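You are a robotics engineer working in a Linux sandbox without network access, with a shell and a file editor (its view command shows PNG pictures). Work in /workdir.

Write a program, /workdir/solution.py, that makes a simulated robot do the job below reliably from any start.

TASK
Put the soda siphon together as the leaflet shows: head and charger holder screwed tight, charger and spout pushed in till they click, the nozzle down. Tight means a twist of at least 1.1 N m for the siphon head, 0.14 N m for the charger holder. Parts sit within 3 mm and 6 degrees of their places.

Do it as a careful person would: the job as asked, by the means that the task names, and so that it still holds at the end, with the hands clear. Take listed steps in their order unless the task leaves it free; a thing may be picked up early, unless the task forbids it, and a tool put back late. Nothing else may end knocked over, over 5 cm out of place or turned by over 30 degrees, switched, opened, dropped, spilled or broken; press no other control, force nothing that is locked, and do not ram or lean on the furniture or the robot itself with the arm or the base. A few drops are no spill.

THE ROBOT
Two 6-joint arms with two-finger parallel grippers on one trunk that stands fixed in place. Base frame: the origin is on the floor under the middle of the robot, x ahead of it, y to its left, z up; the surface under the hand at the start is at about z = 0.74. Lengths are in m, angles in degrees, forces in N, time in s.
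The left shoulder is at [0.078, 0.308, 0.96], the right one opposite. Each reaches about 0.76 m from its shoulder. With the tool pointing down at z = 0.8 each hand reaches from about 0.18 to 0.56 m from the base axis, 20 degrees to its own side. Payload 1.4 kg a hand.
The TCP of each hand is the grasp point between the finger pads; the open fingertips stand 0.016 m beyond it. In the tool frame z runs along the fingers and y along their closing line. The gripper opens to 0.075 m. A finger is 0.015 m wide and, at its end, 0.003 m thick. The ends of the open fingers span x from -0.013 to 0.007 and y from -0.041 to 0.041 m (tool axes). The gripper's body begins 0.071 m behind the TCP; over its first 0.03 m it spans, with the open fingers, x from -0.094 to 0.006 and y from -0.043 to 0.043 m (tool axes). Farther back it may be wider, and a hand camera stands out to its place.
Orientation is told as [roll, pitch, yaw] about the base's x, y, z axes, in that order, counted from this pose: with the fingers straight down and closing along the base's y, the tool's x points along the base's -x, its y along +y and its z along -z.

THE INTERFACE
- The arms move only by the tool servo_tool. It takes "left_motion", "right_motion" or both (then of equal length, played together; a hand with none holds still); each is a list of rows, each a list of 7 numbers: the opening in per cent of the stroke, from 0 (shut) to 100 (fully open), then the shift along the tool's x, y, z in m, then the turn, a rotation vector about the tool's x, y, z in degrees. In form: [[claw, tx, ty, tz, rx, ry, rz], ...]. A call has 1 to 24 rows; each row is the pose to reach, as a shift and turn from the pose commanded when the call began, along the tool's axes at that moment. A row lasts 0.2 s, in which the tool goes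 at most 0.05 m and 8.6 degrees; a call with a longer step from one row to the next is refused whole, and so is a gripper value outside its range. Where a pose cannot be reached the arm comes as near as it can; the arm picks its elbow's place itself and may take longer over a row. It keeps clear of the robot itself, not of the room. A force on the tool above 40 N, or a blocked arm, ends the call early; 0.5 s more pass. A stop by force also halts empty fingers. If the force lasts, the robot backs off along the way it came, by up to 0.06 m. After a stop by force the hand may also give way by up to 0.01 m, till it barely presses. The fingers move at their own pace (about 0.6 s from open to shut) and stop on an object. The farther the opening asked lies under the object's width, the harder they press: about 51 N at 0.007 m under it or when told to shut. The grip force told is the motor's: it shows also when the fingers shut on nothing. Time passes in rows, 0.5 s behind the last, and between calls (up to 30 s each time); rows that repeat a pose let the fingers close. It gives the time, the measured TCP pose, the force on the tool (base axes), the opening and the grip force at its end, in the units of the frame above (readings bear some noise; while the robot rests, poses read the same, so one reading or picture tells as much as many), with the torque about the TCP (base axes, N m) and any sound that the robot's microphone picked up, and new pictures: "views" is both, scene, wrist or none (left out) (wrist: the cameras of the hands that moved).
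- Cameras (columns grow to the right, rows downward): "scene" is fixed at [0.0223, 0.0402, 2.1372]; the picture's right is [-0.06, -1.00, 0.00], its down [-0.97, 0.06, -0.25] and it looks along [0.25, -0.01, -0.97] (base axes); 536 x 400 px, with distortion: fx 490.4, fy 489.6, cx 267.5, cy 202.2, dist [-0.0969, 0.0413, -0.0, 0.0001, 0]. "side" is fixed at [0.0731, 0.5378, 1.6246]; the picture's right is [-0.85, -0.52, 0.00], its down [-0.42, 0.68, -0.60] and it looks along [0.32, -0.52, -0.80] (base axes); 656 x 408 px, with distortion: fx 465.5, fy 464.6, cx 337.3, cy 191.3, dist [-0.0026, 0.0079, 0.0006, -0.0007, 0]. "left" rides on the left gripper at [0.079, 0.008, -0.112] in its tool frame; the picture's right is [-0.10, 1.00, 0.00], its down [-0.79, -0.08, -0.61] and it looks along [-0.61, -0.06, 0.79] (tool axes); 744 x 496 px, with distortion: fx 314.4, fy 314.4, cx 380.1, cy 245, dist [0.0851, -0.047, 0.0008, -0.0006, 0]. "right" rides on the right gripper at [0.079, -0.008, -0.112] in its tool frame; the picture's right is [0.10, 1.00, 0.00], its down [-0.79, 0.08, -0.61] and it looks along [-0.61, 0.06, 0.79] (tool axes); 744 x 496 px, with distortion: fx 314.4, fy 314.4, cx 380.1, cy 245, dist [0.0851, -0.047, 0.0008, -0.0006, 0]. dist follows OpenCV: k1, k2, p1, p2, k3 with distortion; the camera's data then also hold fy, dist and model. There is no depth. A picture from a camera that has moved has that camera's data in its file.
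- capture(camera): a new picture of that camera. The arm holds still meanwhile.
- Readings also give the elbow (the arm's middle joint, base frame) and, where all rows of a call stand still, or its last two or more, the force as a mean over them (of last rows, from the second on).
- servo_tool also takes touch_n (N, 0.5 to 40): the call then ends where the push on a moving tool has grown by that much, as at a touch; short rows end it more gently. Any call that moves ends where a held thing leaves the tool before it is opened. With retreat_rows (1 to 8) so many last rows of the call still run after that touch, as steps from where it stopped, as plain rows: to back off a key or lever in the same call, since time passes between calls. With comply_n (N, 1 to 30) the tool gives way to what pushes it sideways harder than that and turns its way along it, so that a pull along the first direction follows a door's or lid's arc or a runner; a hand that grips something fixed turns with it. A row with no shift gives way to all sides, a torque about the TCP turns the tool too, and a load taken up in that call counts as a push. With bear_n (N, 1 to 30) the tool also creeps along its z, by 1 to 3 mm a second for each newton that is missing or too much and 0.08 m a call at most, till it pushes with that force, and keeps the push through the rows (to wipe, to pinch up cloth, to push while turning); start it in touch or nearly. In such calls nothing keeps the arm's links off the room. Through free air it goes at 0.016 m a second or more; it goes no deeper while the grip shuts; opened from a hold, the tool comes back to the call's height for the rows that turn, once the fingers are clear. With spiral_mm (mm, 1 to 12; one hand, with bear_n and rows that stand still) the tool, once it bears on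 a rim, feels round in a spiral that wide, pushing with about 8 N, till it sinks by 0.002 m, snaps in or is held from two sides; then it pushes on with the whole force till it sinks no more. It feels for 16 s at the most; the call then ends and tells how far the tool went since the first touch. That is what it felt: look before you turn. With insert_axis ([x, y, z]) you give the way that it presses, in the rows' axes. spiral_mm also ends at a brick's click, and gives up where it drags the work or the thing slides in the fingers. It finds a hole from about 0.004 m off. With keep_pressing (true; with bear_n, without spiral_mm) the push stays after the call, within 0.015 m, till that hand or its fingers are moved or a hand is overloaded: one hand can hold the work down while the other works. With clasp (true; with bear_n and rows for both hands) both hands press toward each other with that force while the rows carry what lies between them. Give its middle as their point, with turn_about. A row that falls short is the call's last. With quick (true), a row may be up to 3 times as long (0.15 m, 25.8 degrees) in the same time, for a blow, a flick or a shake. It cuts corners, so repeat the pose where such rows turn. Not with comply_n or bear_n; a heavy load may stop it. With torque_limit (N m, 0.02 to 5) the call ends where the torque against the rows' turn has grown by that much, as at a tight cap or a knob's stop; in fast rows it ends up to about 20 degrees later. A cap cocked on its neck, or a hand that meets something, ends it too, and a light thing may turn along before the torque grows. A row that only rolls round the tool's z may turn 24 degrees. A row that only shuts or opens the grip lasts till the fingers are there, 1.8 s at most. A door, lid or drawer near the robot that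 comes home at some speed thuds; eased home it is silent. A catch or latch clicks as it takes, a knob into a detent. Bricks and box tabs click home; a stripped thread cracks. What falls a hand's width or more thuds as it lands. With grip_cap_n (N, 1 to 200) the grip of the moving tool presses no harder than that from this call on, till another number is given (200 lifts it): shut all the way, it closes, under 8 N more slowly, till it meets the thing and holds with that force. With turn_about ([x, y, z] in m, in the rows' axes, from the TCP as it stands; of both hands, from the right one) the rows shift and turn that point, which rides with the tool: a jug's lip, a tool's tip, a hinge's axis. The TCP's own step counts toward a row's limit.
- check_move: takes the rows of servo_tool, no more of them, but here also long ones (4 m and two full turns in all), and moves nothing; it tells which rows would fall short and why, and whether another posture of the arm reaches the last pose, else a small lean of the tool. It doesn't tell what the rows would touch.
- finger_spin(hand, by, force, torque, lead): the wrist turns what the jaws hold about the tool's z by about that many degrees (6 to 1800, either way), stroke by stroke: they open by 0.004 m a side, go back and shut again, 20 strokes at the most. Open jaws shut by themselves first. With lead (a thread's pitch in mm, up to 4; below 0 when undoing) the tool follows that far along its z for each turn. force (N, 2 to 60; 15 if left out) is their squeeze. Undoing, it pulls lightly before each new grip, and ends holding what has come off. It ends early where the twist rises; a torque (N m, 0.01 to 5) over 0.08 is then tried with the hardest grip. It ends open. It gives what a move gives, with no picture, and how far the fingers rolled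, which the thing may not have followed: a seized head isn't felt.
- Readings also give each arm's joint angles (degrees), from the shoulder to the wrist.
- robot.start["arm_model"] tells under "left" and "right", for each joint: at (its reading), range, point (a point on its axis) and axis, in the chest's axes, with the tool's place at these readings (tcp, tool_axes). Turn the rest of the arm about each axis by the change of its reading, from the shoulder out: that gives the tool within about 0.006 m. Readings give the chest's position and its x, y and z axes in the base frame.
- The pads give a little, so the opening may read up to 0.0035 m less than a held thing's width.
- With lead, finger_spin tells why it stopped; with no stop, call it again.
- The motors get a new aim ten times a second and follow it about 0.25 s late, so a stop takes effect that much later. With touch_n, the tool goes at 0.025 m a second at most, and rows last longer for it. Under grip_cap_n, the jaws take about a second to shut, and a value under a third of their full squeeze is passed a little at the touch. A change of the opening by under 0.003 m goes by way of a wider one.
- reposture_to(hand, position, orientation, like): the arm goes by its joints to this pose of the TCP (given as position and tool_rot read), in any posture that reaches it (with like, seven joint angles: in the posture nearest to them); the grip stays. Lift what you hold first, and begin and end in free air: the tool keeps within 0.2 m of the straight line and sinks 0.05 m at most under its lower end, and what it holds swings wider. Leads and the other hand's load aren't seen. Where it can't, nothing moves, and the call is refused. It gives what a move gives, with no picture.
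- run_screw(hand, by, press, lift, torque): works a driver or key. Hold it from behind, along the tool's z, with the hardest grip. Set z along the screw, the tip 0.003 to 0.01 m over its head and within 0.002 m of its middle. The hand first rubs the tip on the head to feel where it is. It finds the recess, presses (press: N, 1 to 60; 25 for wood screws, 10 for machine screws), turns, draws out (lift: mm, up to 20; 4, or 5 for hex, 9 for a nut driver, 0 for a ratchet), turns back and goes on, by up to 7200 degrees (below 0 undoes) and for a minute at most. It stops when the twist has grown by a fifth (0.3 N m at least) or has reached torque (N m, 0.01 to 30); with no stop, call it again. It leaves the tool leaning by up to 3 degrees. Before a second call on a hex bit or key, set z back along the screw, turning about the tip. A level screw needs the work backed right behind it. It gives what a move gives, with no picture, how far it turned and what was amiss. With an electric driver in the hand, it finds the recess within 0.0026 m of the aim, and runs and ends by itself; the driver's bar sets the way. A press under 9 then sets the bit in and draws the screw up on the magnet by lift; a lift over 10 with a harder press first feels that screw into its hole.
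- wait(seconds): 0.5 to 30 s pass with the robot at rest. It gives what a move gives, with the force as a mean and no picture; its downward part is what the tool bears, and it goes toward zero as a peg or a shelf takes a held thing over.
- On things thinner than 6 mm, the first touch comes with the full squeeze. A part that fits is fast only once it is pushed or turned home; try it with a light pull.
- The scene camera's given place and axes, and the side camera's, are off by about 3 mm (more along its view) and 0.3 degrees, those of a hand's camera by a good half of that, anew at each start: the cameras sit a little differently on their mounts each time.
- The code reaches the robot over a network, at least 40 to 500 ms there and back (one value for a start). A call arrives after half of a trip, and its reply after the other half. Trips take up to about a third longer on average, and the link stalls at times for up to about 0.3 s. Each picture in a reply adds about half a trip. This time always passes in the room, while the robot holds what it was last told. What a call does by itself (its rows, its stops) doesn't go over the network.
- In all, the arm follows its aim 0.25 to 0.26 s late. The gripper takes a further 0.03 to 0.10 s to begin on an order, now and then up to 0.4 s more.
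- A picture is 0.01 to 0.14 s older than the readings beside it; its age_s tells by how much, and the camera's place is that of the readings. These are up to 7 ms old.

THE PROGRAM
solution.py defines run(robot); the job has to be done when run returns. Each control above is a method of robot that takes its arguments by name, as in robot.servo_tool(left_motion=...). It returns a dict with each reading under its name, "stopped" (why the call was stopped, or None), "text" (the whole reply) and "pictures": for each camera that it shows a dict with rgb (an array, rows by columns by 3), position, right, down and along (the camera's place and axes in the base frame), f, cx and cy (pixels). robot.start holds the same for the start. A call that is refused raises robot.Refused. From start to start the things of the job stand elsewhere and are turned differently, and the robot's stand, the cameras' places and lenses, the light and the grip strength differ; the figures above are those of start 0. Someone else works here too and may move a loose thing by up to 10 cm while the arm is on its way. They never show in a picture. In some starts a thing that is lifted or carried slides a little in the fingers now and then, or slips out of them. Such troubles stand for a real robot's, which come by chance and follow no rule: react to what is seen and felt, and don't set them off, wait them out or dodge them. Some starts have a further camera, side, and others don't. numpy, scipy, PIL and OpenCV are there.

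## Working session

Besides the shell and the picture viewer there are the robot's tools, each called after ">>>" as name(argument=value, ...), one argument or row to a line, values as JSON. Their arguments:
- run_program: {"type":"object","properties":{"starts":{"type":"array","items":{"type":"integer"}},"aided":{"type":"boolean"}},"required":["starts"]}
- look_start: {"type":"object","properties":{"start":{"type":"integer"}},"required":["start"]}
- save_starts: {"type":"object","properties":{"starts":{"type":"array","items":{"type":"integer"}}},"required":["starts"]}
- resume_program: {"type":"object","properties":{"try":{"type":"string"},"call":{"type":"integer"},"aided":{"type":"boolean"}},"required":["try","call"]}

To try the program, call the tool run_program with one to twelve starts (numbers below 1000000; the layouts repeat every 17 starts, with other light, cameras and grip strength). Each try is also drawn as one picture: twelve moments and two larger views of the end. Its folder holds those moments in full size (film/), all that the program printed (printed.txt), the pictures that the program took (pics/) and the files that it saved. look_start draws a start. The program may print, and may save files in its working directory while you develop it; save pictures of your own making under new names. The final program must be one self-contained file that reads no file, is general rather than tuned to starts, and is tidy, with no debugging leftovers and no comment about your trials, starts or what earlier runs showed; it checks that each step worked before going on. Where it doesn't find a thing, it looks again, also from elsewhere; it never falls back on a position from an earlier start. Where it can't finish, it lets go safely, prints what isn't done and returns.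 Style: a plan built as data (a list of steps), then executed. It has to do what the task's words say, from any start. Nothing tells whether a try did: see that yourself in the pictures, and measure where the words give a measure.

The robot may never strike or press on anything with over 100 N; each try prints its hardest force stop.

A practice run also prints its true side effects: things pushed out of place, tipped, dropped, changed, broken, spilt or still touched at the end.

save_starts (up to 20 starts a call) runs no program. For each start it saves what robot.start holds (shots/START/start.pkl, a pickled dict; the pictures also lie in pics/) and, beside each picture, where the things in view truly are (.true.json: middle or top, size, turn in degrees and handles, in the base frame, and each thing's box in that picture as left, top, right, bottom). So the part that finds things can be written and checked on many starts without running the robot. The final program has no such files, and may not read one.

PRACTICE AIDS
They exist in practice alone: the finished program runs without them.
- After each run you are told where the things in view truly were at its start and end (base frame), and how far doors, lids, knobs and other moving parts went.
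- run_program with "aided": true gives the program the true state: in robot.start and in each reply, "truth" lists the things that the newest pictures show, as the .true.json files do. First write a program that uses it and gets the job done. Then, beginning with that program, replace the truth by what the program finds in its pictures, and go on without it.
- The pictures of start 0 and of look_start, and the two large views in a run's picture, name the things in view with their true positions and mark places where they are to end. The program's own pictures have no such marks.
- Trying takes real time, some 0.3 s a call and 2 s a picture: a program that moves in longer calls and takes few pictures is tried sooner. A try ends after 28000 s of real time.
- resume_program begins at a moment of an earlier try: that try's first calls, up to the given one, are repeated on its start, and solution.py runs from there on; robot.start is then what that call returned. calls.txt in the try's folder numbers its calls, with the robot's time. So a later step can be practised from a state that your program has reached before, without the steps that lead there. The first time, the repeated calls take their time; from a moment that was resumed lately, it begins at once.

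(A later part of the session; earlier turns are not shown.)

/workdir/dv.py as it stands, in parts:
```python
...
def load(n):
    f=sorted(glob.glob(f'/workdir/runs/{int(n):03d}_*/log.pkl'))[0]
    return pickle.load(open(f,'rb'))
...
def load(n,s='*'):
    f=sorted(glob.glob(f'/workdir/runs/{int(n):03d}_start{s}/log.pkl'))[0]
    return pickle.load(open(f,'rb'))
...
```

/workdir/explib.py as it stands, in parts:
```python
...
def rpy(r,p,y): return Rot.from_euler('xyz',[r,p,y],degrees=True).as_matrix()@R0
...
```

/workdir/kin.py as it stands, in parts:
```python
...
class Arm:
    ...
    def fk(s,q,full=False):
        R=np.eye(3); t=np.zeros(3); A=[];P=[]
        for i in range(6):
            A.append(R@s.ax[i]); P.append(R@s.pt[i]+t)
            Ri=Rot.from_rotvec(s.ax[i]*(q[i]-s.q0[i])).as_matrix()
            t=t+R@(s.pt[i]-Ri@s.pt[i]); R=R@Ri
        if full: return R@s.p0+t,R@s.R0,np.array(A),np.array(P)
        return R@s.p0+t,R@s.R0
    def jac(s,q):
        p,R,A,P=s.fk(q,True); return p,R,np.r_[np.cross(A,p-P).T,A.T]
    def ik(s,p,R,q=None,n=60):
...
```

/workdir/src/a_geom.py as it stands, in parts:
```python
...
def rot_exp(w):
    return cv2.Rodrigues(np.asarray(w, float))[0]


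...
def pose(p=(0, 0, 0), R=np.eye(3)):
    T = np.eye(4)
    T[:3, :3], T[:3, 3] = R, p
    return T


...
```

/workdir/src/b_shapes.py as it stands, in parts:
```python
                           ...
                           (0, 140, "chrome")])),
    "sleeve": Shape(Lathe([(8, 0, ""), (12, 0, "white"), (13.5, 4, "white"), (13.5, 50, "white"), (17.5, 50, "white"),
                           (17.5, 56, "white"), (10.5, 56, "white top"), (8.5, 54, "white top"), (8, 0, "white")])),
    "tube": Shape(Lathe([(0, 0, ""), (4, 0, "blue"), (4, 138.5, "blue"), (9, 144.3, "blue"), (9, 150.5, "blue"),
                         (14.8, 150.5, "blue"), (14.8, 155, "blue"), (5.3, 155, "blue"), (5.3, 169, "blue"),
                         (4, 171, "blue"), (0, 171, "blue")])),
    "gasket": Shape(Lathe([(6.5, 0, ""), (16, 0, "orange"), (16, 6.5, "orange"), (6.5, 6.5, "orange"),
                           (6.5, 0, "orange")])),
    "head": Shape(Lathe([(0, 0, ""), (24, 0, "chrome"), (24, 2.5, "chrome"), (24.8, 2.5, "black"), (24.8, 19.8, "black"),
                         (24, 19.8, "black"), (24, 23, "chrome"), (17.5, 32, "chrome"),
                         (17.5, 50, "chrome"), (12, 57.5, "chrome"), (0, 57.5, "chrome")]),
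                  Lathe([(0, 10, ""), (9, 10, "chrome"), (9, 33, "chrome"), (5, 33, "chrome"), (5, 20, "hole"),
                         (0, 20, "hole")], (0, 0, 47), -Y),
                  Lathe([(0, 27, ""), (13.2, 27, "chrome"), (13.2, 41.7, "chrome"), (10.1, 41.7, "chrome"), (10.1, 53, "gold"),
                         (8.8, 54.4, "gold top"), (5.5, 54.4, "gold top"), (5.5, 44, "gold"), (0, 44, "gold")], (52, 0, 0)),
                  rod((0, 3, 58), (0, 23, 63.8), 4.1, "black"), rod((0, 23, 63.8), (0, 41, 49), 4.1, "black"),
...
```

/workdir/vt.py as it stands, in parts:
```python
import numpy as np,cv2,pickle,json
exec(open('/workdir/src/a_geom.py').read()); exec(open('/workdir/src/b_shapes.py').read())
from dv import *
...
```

```bash
cd /workdir; python3 - <<'E'
s=open('src/b_shapes.py').read()
s=s.replace('(0, 10, ""), (9, 10, "chrome"), (9, 33, "chrome"), (5, 33, "chrome")','(0, 10, ""), (9.3, 10, "chrome"), (9.3, 32.3, "chrome"), (5, 32.3, "chrome")').replace('(0, 0, 47), -Y','(0, 0, 45), -Y')
s=s.replace('(10.1, 41.7, "chrome")','(10.1, 42.2, "chrome")').replace('(13.2, 41.7,','(13.1, 42.2,').replace('(13.2, 27,','(13.1, 27,').replace('(5.5, 54.4, "gold top"), (5.5, 44','(6, 54.4, "gold top"), (6, 44')
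s=s.replace('(24, 2.5, "chrome"), (24.8, 2.5,','(24, 3, "chrome"), (24.8, 3,').replace('(17.5, 32, "chrome")','(18, 32, "chrome")').replace('(17.5, 50, "chrome"), (12, 57.5, "chrome"), (0, 57.5','(18, 51, "chrome"), (12, 57.2, "chrome"), (0, 57.2').replace('(24, 23, "chrome")','(24.5, 22.7, "chrome")')
s=s.replace('(6.5, 0, ""), (16, 0, "orange"), (16, 6.5, "orange"), (6.5, 6.5, "orange")','(6.2, 0, ""), (16, 0, "orange"), (16, 6.5, "orange"), (6.2, 6.5, "orange")').replace('(6.5, 0, "orange")','(6.2, 0, "orange")')
s=s.replace('(14.8, 150.5, "blue")','(14.8, 150, "blue")').replace('(9, 150.5,','(9, 150,').replace('(13.5, 4, "white"), (13.5, 50, "white"), (17.5, 50, "white")','(13.6, 4, "white"), (13.6, 50, "white"), (17.6, 50, "white")').replace('(17.5, 56, "white"), (10.5, 56, "white top"), (8.5, 54,','(17.6, 56, "white"), (10.7, 56, "white top"), (9.2, 54,').replace('(8, 0, "")','(9.2, 0, "")').replace('(8, 0, "white")','(9.2, 0, "white")')
open('src/b_shapes.py','w').write(s)
E
cat > an12.py <<'E'
from vt import *; from kin import Arm,J
np.set_printoptions(precision=2,suppress=True,linewidth=200)
for s in (0,15):
  st,log=load(4,s)
  for h in ('right','left'):
    A=Arm(st,h); Tc=pose(st[h+'_position'],rpy(*st[h+'_tool_rot'])); rows=[]; qp=None
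    for n,t,kw,o in log:
        if h+'_motion' not in kw: continue
        m=np.array(kw[h+'_motion']); 
        Ts=[Tc@pose(r[1:4],rot_exp(np.radians(r[4:]))) for r in m]; T0=Tc; Tc=Ts[-1]
        q=np.radians(np.array(o[h+'_joint angles'])[J]); qc,e=A.ik(Tc[:3,3],Tc[:3,:3],q)
        uniq=[T for T in [T0]+Ts if not np.allclose(T,Tc)]; Tb=uniq[-1]; qb,_=A.ik(Tb[:3,3],Tb[:3,:3],q)
        p,R,Jm=A.jac(q); tau=Jm.T@np.r_[o[h+'_force'],o[h+'_ft_torque']]
        p,R,ax,P=A.fk(q,True); lev=np.array([np.cross(p-R[:,2]*.12-R[:,0]*.04-P[i],-Z)@ax[i] for i in range(6)])
        rows.append((t,np.degrees(qc-q),np.degrees(qc-qb),tau,lev,e,o['stopped']))
    cal=[r for r in rows if r[0] in('cal','back')]
    if s==0 and h=='right':
        for r in cal[:22]: print(r[0],r[1],r[2].round(1),r[3],r[6])
    E=np.array([r[1] for r in cal]); V=np.array([r[2] for r in cal]); TA=np.array([r[3] for r in cal]); LV=np.array([r[4] for r in cal])
    print(s,h)
    for i in range(6):
        m=np.abs(V[:,i])>0.7
        Am=np.c_[np.sign(V[m,i]),np.ones(m.sum()),LV[m,i]]; x=np.linalg.lstsq(Am,E[m,i],rcond=1e-6)[0]
        k=np.polyfit(np.radians(E[:,i]),TA[:,i],1)
        print('  j',i,'band,const,lever',x,'res',(Am@x-E[m,i]).std().round(2),'kp',k,(np.polyval(k,np.radians(E[:,i]))-TA[:,i]).std().round(2))
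E
python3 an12.py
```

```text
cal [ 0.3  -0.28  0.73 -0.99  0.62 -0.71] [ 0.2 -5.4  3.9 -4.3  0.8 -1.6] [-0.33 -0.2  -0.79 -0.47  0.13  0.02] None
back [ 0.13  0.47  0.12 -0.83  0.58  0.72] [ 3.5  0.7 -0.6  0.2  1.7  9.1] [-0.31 -0.07  0.53  0.53  0.14 -0.1 ] None
back [-0.53 -0.4   0.32 -0.44 -1.01 -0.93] [-3.5 -1.   1.1 -0.2 -1.7 -9.1] [ 0.18 -0.43 -1.55 -0.94 -0.11  0.1 ] None
back [-0.13 -0.2   0.31 -0.52  0.35  0.33] [ 3.7  0.2 -0.   0.   1.8  9.3] [-0.28 -0.26 -0.47 -0.17  0.14 -0.11] None
cal [-0.88 -0.51 -0.92  1.14 -1.07 -1.03] [-0.3 -0.5 -1.1  2.7 -1.7 -7.1] [ 0.39  0.56  0.93  0.19 -0.25  0.14] None
cal [ 0.36  0.32 -0.91 -0.76  0.72 -0.4 ] [ 2.8  0.7 -0.4 -0.3  2.2 -3.7] [-0.63  0.47  1.72  1.2   0.12  0.21] None
cal [-0.09  0.95 -0.64 -0.77 -0.54  0.61] [ 0.2  0.9 -0.3 -0.5 -0.2  6.9] [ 0.69  0.88  2.42  2.12 -0.11 -0.42] None
cal [ 0.06  0.54  0.83  0.11 -0.94 -0.58] [ -3.5   8.8 -12.3   5.   -5.1  -4.8] [ 1.02  0.67  1.6   1.65 -0.13 -0.29] None
cal [ 0.06 -0.99  0.12 -0.1   0.57 -0.58] [ 3.6 -2.4  2.6  0.1  1.3 -3. ] [-0.23 -0.41 -2.05 -1.63 -0.11  0.22] None
cal [ 0.04  0.45  0.19 -1.09  0.88 -0.56] [-2.4  1.   0.3 -3.4  3.7 -3.5] [-0.45  0.75  1.76  1.25  0.01 -0.04] None
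cal [-0.45  0.79 -0.84  0.7  -0.84 -0.73] [-0.6  1.8 -3.1  2.2 -2.7 -7. ] [ 0.35  1.78  3.31  2.34 -0.13  0.44] None
cal [-0.06 -1.16  0.51  0.73 -0.99  0.64] [-2.  -1.1  1.8  0.6 -1.2  4.5] [-0.03 -0.27 -1.28 -1.13 -0.06  0.05] None
cal [ 0.23 -1.33  0.99 -1.33  0.83 -0.77] [ 1.1 -1.   3.  -3.7  0.8 -5.9] [ 0.39 -0.29 -1.91 -1.39 -0.19 -0.18] None
back [ 0.13 -1.17  0.43 -0.91  0.62  0.59] [ 1.1 -2.   4.3 -2.1  0.6  7. ] [ 0.5  -0.44 -2.   -1.36 -0.16 -0.32] None
back [-0.33  0.9  -1.2   1.31 -0.67 -0.9 ] [-1.4  1.9 -4.1  2.  -0.7 -7.2] [-0.34  0.4   1.41  0.94  0.12  0.26] None
back [ 0.26 -1.33  0.37 -0.48 -0.14  0.68] [ 0.8 -2.3  4.8 -2.3  0.4  6.7] [ 0.44  0.05 -1.34 -1.05 -0.12 -0.24] None
cal [-0.13 -1.02  1.03  0.4  -0.74  0.76] [-2.7 -1.2  1.5  0.6 -1.8  3.9] [ 0.13 -0.34 -1.65 -1.32 -0.04  0.02] None
cal [-0.39 -0.98 -0.23  0.23 -0.62 -0.8 ] [-1.3 -1.8 -0.6  3.8 -0.  -7.7] [ 0.29  0.65  0.88 -0.07 -0.26  0.1 ] None
cal [-0.12  0.58 -0.36 -1.25  0.92  0.11] [ 5.2  4.  -0.9 -3.7  4.   0.5] [-0.65  0.53  1.99  1.37  0.05 -0.02] None
cal [ 0.42  0.88 -1.12 -1.01 -0.56  0.84] [ 0.4  2.2 -1.8 -1.8 -2.1  4.7] [-0.65  0.77  2.24  1.56  0.26 -0.1 ] None
cal [-0.12 -0.78  0.26 -0.42  0.89  0.52] [-2.6 -0.4  0.5 -0.7  0.5  4.1] [ 0.66 -0.38 -1.66 -1.09 -0.28  0.04] None
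cal [ 0.26  0.85 -0.89  0.74  0.87 -0.57] [ 1.5  0.7 -1.   1.7  0.3 -4.6] [-1.16  0.72  2.01  1.11 -0.06  0.28] None
0 right
  j 0 band,const,lever [ 0.17 -0.01  0.  ] res 0.16 kp [-27.4   -0.05] 0.49
  j 1 band,const,lever [ 0.84  0.06 -0.63] res 0.25 kp [26.88  0.35] 0.4
  j 2 band,const,lever [ 0.7   0.61 -2.14] res 0.45 kp [-98.33   0.26] 1.05
  j 3 band,const,lever [ 0.85 -0.4   5.02] res 0.3 kp [23.05  0.39] 1.15
  j 4 band,const,lever [  0.74  -0.1  -12.3 ] res 0.11 kp [-1.15 -0.01] 0.15
  j 5 band,const,lever [  0.68  -0.02 -11.05] res 0.18 kp [-11.82  -0.04] 0.17
0 left
  j 0 band,const,lever [0.18 0.14 0.  ] res 0.26 kp [ 5.41 -0.1 ] 0.46
  j 1 band,const,lever [ 0.88  0.91 -3.4 ] res 0.28 kp [34.73  0.36] 0.62
  j 2 band,const,lever [  0.68   3.79 -13.18] res 0.59 kp [-85.21   0.24] 1.32
  j 3 band,const,lever [ 0.58 -0.17  0.72] res 0.36 kp [24.69  0.2 ] 1.31
  j 4 band,const,lever [  0.51   0.04 -14.38] res 0.13 kp [-4.95 -0.01] 0.11
  j 5 band,const,lever [ 0.63  0.05 24.84] res 0.25 kp [-6.51  0.06] 0.2
15 right
  j 0 band,const,lever [0.18 0.03 0.  ] res 0.14 kp [-8.62 -0.07] 0.5
  j 1 band,const,lever [ 0.97 -0.11  0.19] res 0.3 kp [29.33  0.25] 0.43
  j 2 band,const,lever [ 0.79 -0.09 -0.03] res 0.27 kp [-117.73   -0.16] 0.68
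  j 3 band,const,lever [ 0.7  -0.1   0.21] res 0.18 kp [49.32  0.31] 1.1
  j 4 band,const,lever [  0.59   0.   -10.8 ] res 0.16 kp [-3.95 -0.  ] 0.16
  j 5 band,const,lever [  0.69   0.04 -41.14] res 0.16 kp [-8.98 -0.03] 0.19
15 left
  j 0 band,const,lever [ 0.21 -0.01  0.  ] res 0.15 kp [-12.79  -0.08] 0.38
  j 1 band,const,lever [ 1.02  0.04 -0.66] res 0.4 kp [30.63  0.31] 0.58
  j 2 band,const,lever [ 0.88 -2.59  8.99] res 0.33 kp [-109.73    0.13] 0.81
  j 3 band,const,lever [ 0.6   0.29 -9.52] res 0.22 kp [50.82  0.19] 1.27
  j 4 band,const,lever [  0.5   -0.08 -20.86] res 0.16 kp [-1.16 -0.  ] 0.12
  j 5 band,const,lever [ 0.59 -0.02 41.24] res 0.18 kp [-7.16  0.05] 0.2
```

```bash
cd /workdir; ls; ls src runs
```

```text
an1.py
an10.py
an11.py
an12.py
an2.py
an3.py
an4.py
an5.py
an6.py
an7.py
an8.py
an9.py
ba.py
boxfit.py
db.pkl
db2.pkl
db3.pkl
db4.pkl
dv.py
explib.py
kin.py
main_a.py
pics
poses.pkl
runs
shots
solution.py
src
start0
truth.py
v
vt.py
runs:
002_start0
003_start0
004_start0
004_start15
005_start0

src:
a_geom.py
b_shapes.py
```

```bash
cd /workdir; cat src/a_geom.py; cat src/b_shapes.py; cat kin.py; cat explib.py
```

```text
import cv2
import numpy as np
from scipy.spatial import ConvexHull
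from scipy.spatial.transform import Rotation

MM = 0.001
X, Y, Z = np.eye(3)


# ---------------------------------------------------------------- geometry

def unit(v):
    v = np.asarray(v, float)
    return v / np.maximum(np.linalg.norm(v, axis=-1, keepdims=True), 1e-12)


def norm(v):
    return float(np.linalg.norm(v))


def turn(axis, degrees):
    return rot_exp(unit(axis) * np.radians(degrees))


def rot_exp(w):
    return cv2.Rodrigues(np.asarray(w, float))[0]


def rot_log(R):
    return Rotation.from_matrix(R).as_rotvec()


def skew(v):
    return np.array([[0, -v[2], v[1]], [v[2], 0, -v[0]], [-v[1], v[0], 0.0]])


def pose(p=(0, 0, 0), R=np.eye(3)):
    T = np.eye(4)
    T[:3, :3], T[:3, 3] = R, p
    return T


def inverse(T):
    return pose(-T[:3, :3].T @ T[:3, 3], T[:3, :3].T)


def apply(T, points):
    return np.asarray(points, float) @ T[:3, :3].T + T[:3, 3]


def nudged(T, twist):
    """T shifted by twist[:3] and turned about its own origin by twist[3:]."""
    return pose(T[:3, 3] + twist[:3], rot_exp(twist[3:]) @ T[:3, :3])


def twist_to(A, B):
    return np.r_[B[:3, 3] - A[:3, 3], rot_log(B[:3, :3] @ A[:3, :3].T)]


def carry(lever):
    """Maps a twist about a point to the same twist about point + lever."""
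    M = np.eye(6)
    M[:3, 3:] = -skew(lever)
    return M


def orthonormal(R):
    u, _, vt = np.linalg.svd(R)
    return u @ vt


class Lens:
    """A pinhole camera with OpenCV's distortion."""

    def __init__(self, picture):
        self.f = np.array([picture["f"], picture.get("fy", picture["f"])], float)
        self.c = np.array([picture["cx"], picture["cy"]], float)
        self.dist = np.array(picture.get("dist", np.zeros(5)), float)
        self.size = np.array(picture["rgb"].shape[1::-1])

    def pixels(self, points):
        """Pixels of points given in the camera's axes; far outside where they cannot show."""
        depth = points[..., 2]
        x, y = (points[..., i] / np.maximum(depth, 1e-6) for i in (0, 1))
        k1, k2, p1, p2, k3 = self.dist
        r2 = x * x + y * y
        unseen = (depth < 0.01) | (r2 > 1.9)
        r2 = np.minimum(r2, 1.9)
        gain = 1 + r2 * (k1 + r2 * (k2 + r2 * k3))
        uv = np.stack([x * gain + 2 * p1 * x * y + p2 * (r2 + 2 * x * x),
                       y * gain + 2 * p2 * x * y + p1 * (r2 + 2 * y * y)], -1) * self.f + self.c
        uv[unseen] = -1000.0
        return uv

    def rays(self, uv):
        K = np.array([[self.f[0], 0, self.c[0]], [0, self.f[1], self.c[1]], [0, 0, 1]])
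        xy = cv2.undistortPoints(np.asarray(uv, float).reshape(-1, 1, 2), K, self.dist)[:, 0]
        return unit(np.c_[xy, np.ones(len(xy))])

    def inside(self, uv, margin=0):
        return np.all((uv >= margin) & (uv <= self.size - 1 - margin), axis=-1)


# ---------------------------------------------------------------- shapes

class Lathe:
    """A solid of revolution. The profile lists (radius, height, surface) in mm, from the bottom
    outwards and up; each surface is that of the face which ends at its point."""

    def __init__(self, profile, origin=(0, 0, 0), axis=Z):
        self.rz = np.array([p[:2] for p in profile], float) * MM
        self.surface = np.array([SURFACES.index(p[2]) for p in profile[1:]])
        self.origin, self.axis = np.array(origin, float) * MM, unit(axis)

    def rim_points(self, count=12):
        across = unit(np.cross(self.axis, X if abs(self.axis[0]) < 0.9 else Y))
        a = np.linspace(0, 2 * np.pi, count, endpoint=False)
        ring = np.outer(np.cos(a), across) + np.outer(np.sin(a), np.cross(self.axis, across))
        return np.vstack([self.origin + z * self.axis + r * ring for r, z in self.rz])

    def cast(self, eye, rays):
        """Distance and surface of each ray's first hit."""
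        e = eye - self.origin
        ez, dz = e @ self.axis, (rays @ self.axis)[:, None]
        r0, z0 = self.rz[:-1].T
        dr, dh = np.diff(self.rz, axis=0).T
        dh = np.where(np.abs(dh) < 2e-5, 2e-5, dh)
        slope = dr / dh
        b0, b1 = r0 + slope * (ez - z0), slope * dz
        a = 1 - dz * dz - b1 * b1
        b = (rays @ e)[:, None] - ez * dz - b0 * b1
        disc = b * b - a * (e @ e - ez * ez - b0 * b0)
        root = np.sqrt(np.maximum(disc, 0))
        best = np.full(disc.shape, np.inf)
        for sign in (-1, 1):
            t = (sign * root - b) / np.where(np.abs(a) < 1e-12, 1e-12, a)
            s = (ez + t * dz - z0) / dh
            best = np.where((disc > 0) & (t > 0) & (s >= 0) & (s <= 1), np.minimum(best, t), best)
        return best.min(1), self.surface[best.argmin(1)]

    def edges(self, eye, spacing):
        """Points on the creases and on the outline as seen from the eye, with their tangents."""
        e = eye - self.origin
        height = e @ self.axis
        out = e - height * self.axis
        rho, e1 = max(norm(out), 1e-6), unit(out)
        e2 = np.cross(self.axis, e1)
        points, tangents = [], []
        for r, z in self.rz[self.rz[:, 0] > 0]:
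            a = np.linspace(0, 2 * np.pi, int(max(12, 2 * np.pi * r / spacing)), endpoint=False)[:, None]
            points.append(z * self.axis + r * (np.cos(a) * e1 + np.sin(a) * e2))
            tangents.append(np.cos(a) * e2 - np.sin(a) * e1)
        for (r0, z0), (dr, dh) in zip(self.rz, np.diff(self.rz, axis=0)):
            cos = (r0 + dr / dh * (height - z0)) / rho if abs(dh) > 1e-4 else 2
            if abs(cos) < 1:
                count = int(max(1, np.hypot(dr, dh) / spacing))
                s = (np.arange(count)[:, None] + 0.5) / count
                for side in (-1, 1):
                    radial = cos * e1 + side * np.sqrt(1 - cos * cos) * e2
                    points.append((z0 + s * dh) * self.axis + (r0 + s * dr) * radial)
                    tangents.append(np.tile(unit(dh * self.axis + dr * radial), (count, 1)))
        return np.vstack(points) + self.origin, np.vstack(tangents)


class Hull:
    """The convex hull of some corners, given in mm."""

    def __init__(self, corners, surface):
        self.corners = np.array(corners, float) * MM
        hull = ConvexHull(self.corners)
        self.planes, self.surface = hull.equations, SURFACES.index(surface)
        self.lines = [self.corners[np.delete(hull.simplices[i], k)]
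                      for i in range(len(hull.simplices)) for k, j in enumerate(hull.neighbors[i])
                      if j > i and self.planes[i, :3] @ self.planes[j, :3] < 0.999]

    def rim_points(self):
        return self.corners

    def cast(self, eye, rays):
        rate = rays @ self.planes[:, :3].T
        t = -(self.planes[:, :3] @ eye + self.planes[:, 3]) / np.where(np.abs(rate) < 1e-12, 1e-12, rate)
        enter = np.where(rate < 0, t, -np.inf).max(1)
        leave = np.where(rate < 0, np.inf, t).min(1)
        return np.where((enter < leave) & (enter > 0), enter, np.inf), np.full(len(rays), self.surface)

    def edges(self, eye, spacing):
        points, tangents = [], []
        for a, b in self.lines:
            count = int(max(1, norm(b - a) / spacing))
            points.append(a + (np.arange(count)[:, None] + 0.5) / count * (b - a))
            tangents.append(np.tile(unit(b - a), (count, 1)))
        return np.vstack(points), np.vstack(tangents)


class Shape:
    """Some solids that move as one. The blanks hide what is behind them but give no edges."""

    def __init__(self, *solids, blanks=()):
        self.solids, self.blanks = solids, tuple(blanks)
        self.outline = np.vstack([s.rim_points() for s in self.solids + self.blanks])
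        self.centre = (self.outline.min(0) + self.outline.max(0)) / 2
        self.radius = np.linalg.norm(self.outline - self.centre, axis=1).max() * 1.05

    def cast(self, T, eye, rays):
        eye, rays = apply(inverse(T), eye), rays @ T[:3, :3]
        depth, surface = np.full(len(rays), np.inf), np.zeros(len(rays), int)
        near = np.linalg.norm(np.cross(self.centre - eye, rays), axis=1) < self.radius
        if near.any():
            hits = [s.cast(eye, rays[near]) for s in self.solids + self.blanks]
            depths, surfaces = (np.array(h) for h in zip(*hits))
            depth[near] = depths.min(0)
            surface[near] = surfaces[depths.argmin(0), np.arange(depths.shape[1])]
        return depth, np.where(np.isfinite(depth), surface, 0)

    def edges(self, eye, spacing):
        points, tangents = zip(*(s.edges(eye, spacing) for s in self.solids))
        return np.vstack(points), np.vstack(tangents)


def box(xs, ys, zs):
    return [(x, y, z) for x in xs for y in ys for z in zs]


SURFACES = ("none", "hand", "black", "black top", "red", "chrome", "white", "white top", "blue",
            "orange", "gold", "gold top", "wood", "hole", "steel")

def rod(a, b, radius, surface):
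    length = norm(np.subtract(b, a))
    return Lathe([(0, 0, ""), (radius, 0, surface), (radius, length, surface), (0, length, surface)],
                 a, np.subtract(b, a))


SHAPES = {
    "foot": Shape(Lathe([(0, 0, ""), (44.9, 0, "black"), (44.9, 4.8, "black"), (35.5, 21.8, "black"),
                         (32.5, 21.8, "black top"), (32.5, 3, "black"), (0, 3, "black top")])),
    "bottle": Shape(Lathe([(0, 0, ""), (26.5, 0, "red"), (29.8, 4, "red"), (29.8, 117, "red"), (28.4, 121.4, "red"),
                           (17.6, 142.7, "red"), (17.6, 165, "chrome"), (14.3, 165, "red"), (14.3, 140, "chrome"),
                           (0, 140, "chrome")])),
    "sleeve": Shape(Lathe([(9.2, 0, ""), (12, 0, "white"), (13.6, 4, "white"), (13.6, 50, "white"), (17.6, 50, "white"),
                           (17.6, 56, "white"), (10.7, 56, "white top"), (9.2, 54, "white top"), (9.2, 0, "white")])),
    "tube": Shape(Lathe([(0, 0, ""), (4, 0, "blue"), (4, 138.5, "blue"), (9, 144.3, "blue"), (9, 150, "blue"),
                         (14.8, 150, "blue"), (14.8, 155, "blue"), (5.3, 155, "blue"), (5.3, 169, "blue"),
                         (4, 171, "blue"), (0, 171, "blue")])),
    "gasket": Shape(Lathe([(6.2, 0, ""), (16, 0, "orange"), (16, 6.5, "orange"), (6.2, 6.5, "orange"),
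                           (6.2, 0, "orange")])),
    "head": Shape(Lathe([(0, 0, ""), (24, 0, "chrome"), (24, 3, "chrome"), (24.8, 3, "black"), (24.8, 19.8, "black"),
                         (24, 19.8, "black"), (24.5, 22.7, "chrome"), (18, 32, "chrome"),
                         (18, 51, "chrome"), (12, 57.2, "chrome"), (0, 57.2, "chrome")]),
                  Lathe([(0, 10, ""), (9.3, 10, "chrome"), (9.3, 32.3, "chrome"), (5, 32.3, "chrome"), (5, 20, "hole"),
                         (0, 20, "hole")], (0, 0, 45), -Y),
                  Lathe([(0, 27, ""), (13.1, 27, "chrome"), (13.1, 42.2, "chrome"), (10.1, 42.2, "chrome"), (10.1, 53, "gold"),
                         (8.8, 54.4, "gold top"), (6, 54.4, "gold top"), (6, 44, "gold"), (0, 44, "gold")], (52, 0, 0)),
                  rod((0, 3, 58), (0, 23, 63.8), 4.1, "black"), rod((0, 23, 63.8), (0, 41, 49), 4.1, "black"),
                  rod((0, 40.4, 51), (0, 47, 21), 4.1, "black"),
                  blanks=[Hull(box((12, 40), (-5, 5), (31, 41)), "chrome")]),
    "spout": Shape(Lathe([(0, -28, ""), (8.1, -28, "black"), (8.1, 0, "black"), (4.6, 0, "black"), (4.6, 10.2, "black"),
                          (3.7, 12, "black"), (0, 12, "black")], axis=X),
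                   Lathe([(0, -27, ""), (4.6, -27, "black"), (4.6, -5, "black"), (7.3, -5, "black"), (7.3, 5, "black"),
                          (5.1, 7, "black"), (0, 7, "black")], (-35.7, 0, 0))),
    "charger": Shape(Lathe([(0, 0, ""), (4, 0, "gold"), (4, 8.7, "gold"), (8.9, 21, "gold"), (8.9, 57, "gold"),
                            (6.9, 62.5, "gold"), (0, 65.5, "gold")])),
    "holder": Shape(Lathe([(0, 0, ""), (14.2, 0, "black"), (14.2, 34.5, "black"), (15.1, 37, "black"),
                           (15.1, 61.5, "black"), (10.9, 72, "black"), (0, 73, "black")])),
    "block": Shape(Hull(box((-75, 75), (-35, 35), (0, 40)), "wood")),
}

FINGER = ([(5.5, 0, 16), (-6, 0, 16), (5.5, 2.3, 16), (-6, 2.3, 16), (-11, 0, 8), (5, 0, -8), (5, 8.3, -8),
           (-22, 0, -8), (-22, 4, -8)],
          [(5, 0, -8), (5, 8.3, -8), (-22, 0, -8), (-22, 4, -8), (5, 24.5, -50), (5, 3, -50), (-58, 0, -50),
           (-58, 10, -50)],
          box((5, -94), (2, 25.5), (-50, -68)))


def hand_shape(side, width):
    """The gripper in its tool frame at this opening."""
    half, flip = width / 2 / MM, 1 if side == "right" else -1
    fingers = [[Hull([(x, sign * (half + y), z) for x, y, z in corners], "hand") for corners in FINGER]
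               for sign in (-1, 1)]
    slide = Hull(box((4, -40), (-flip * (half + 25), flip * (36 - half)), (-59, -70)), "hand")
    body = Hull(box((2, -94), (-45, 43), (-69, -101)), "hand")
    wrist = Lathe([(0, -170, ""), (31, -170, "hand"), (31, -90, "hand"), (0, -90, "hand")], (-44, 0, 0))
    return Shape(*fingers[0][:2], *fingers[1][:2], blanks=(fingers[0][2], fingers[1][2], slide, body, wrist))

import numpy as np
from scipy.spatial.transform import Rotation as Rot
J=[0,1,3,4,5,6]
class Arm:
    def __init__(s,start,h):
        m=start['arm_model'][h]; c=np.array([0,0,0.96])
        s.q0=np.radians(np.array(m['at'])[J]); s.pt=np.array(m['point'])[J]+c; s.ax=np.array(m['axis'])[J]
        s.ax/=np.linalg.norm(s.ax,axis=1)[:,None]
        s.p0=np.array(m['tcp'])+c; u,_,vt=np.linalg.svd(np.array(m['tool_axes']).T); s.R0=u@vt
        s.lim=np.radians(np.array(m['range'])[J])
    def fk(s,q,full=False):
        R=np.eye(3); t=np.zeros(3); A=[];P=[]
        for i in range(6):
            A.append(R@s.ax[i]); P.append(R@s.pt[i]+t)
            Ri=Rot.from_rotvec(s.ax[i]*(q[i]-s.q0[i])).as_matrix()
            t=t+R@(s.pt[i]-Ri@s.pt[i]); R=R@Ri
        if full: return R@s.p0+t,R@s.R0,np.array(A),np.array(P)
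        return R@s.p0+t,R@s.R0
    def jac(s,q):
        p,R,A,P=s.fk(q,True); return p,R,np.r_[np.cross(A,p-P).T,A.T]
    def ik(s,p,R,q=None,n=60):
        q=s.q0.copy() if q is None else q.copy()
        for i in range(n):
            pc,Rc,Jm=s.jac(q); e=np.r_[p-pc,0.2*Rot.from_matrix(R@Rc.T).as_rotvec()]
            if np.linalg.norm(e)<1e-5: break
            Jm[3:]*=0.2
            d=np.linalg.solve(Jm.T@Jm+1e-5*np.eye(6),Jm.T@e); d*=min(1,0.4/np.abs(d).max())
            q=np.clip(q+d,s.lim[:,0],s.lim[:,1])
        return q,np.linalg.norm(e)
import numpy as np, cv2, pickle, time, os
from scipy.spatial.transform import Rotation as Rot
R0=np.diag([-1.,1,-1])
def rpy(r,p,y): return Rot.from_euler('xyz',[r,p,y],degrees=True).as_matrix()@R0
def to_rpy(R): return Rot.from_matrix(R@R0).as_euler('xyz',degrees=True)
class Bot:
    def __init__(s,robot):
        s.r=robot; s.last=robot.start; s.claw={'left':100.,'right':100.}; s.log=[]
    def pose(s,h): return np.array(s.last[h+'_position']), rpy(*s.last[h+'_tool_rot'])
    def call(s,name,tag='',**kw):
        out=getattr(s.r,name)(**kw)
        if 'left_position' in out: s.last=out
        s.log.append((name,tag,kw,out)); return out
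    def rel(s,h,dp,dr=(0,0,0),claw=None,step=0.035,rstep=7.,hold=0,tag='',**kw):
        """shift/turn in tool axes"""
        if claw is not None: s.claw[h]=claw
        dp=np.array(dp,float); dr=np.array(dr,float)
        n=max(1,int(np.ceil(max(np.linalg.norm(dp)/step,np.linalg.norm(dr)/rstep))))
        if n+hold>24:
            s.rel(h,dp/2,dr/2,step=step,rstep=rstep)
            return s.rel(h,Rot.from_rotvec(dr/2,degrees=True).inv().apply(dp/2),dr/2,step=step,rstep=rstep,hold=hold,tag=tag,**kw)
        rows=[[s.claw[h]]+list(dp*i/n)+list(dr*i/n) for i in range(1,n+1)]
        rows+=[rows[-1]]*hold
        return s.call('servo_tool',tag,**{h+'_motion':[[float(x) for x in r] for r in rows]},**kw)
    def go(s,h,p,R=None,**kw):
        p0,Rc=s.pose(h)
        if R is None: R=Rc
        return s.rel(h,Rc.T@(np.array(p)-p0),Rot.from_matrix(Rc.T@R).as_rotvec(degrees=True),**kw)
    def show(s,h,t=''):
        l=s.last; print(t,'t',l['clock'],l[h+'_position'],l[h+'_tool_rot'],'F',l[h+'_force'],'T',l[h+'_ft_torque'],'w',l[h+'_width'],l[h+'_grip_force'],'q',l[h+'_joint angles'],l['stopped'])
    def save(s,name='log.pkl'):
        pickle.dump((dict(s.r.start),s.log),open(name,'wb'))
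```

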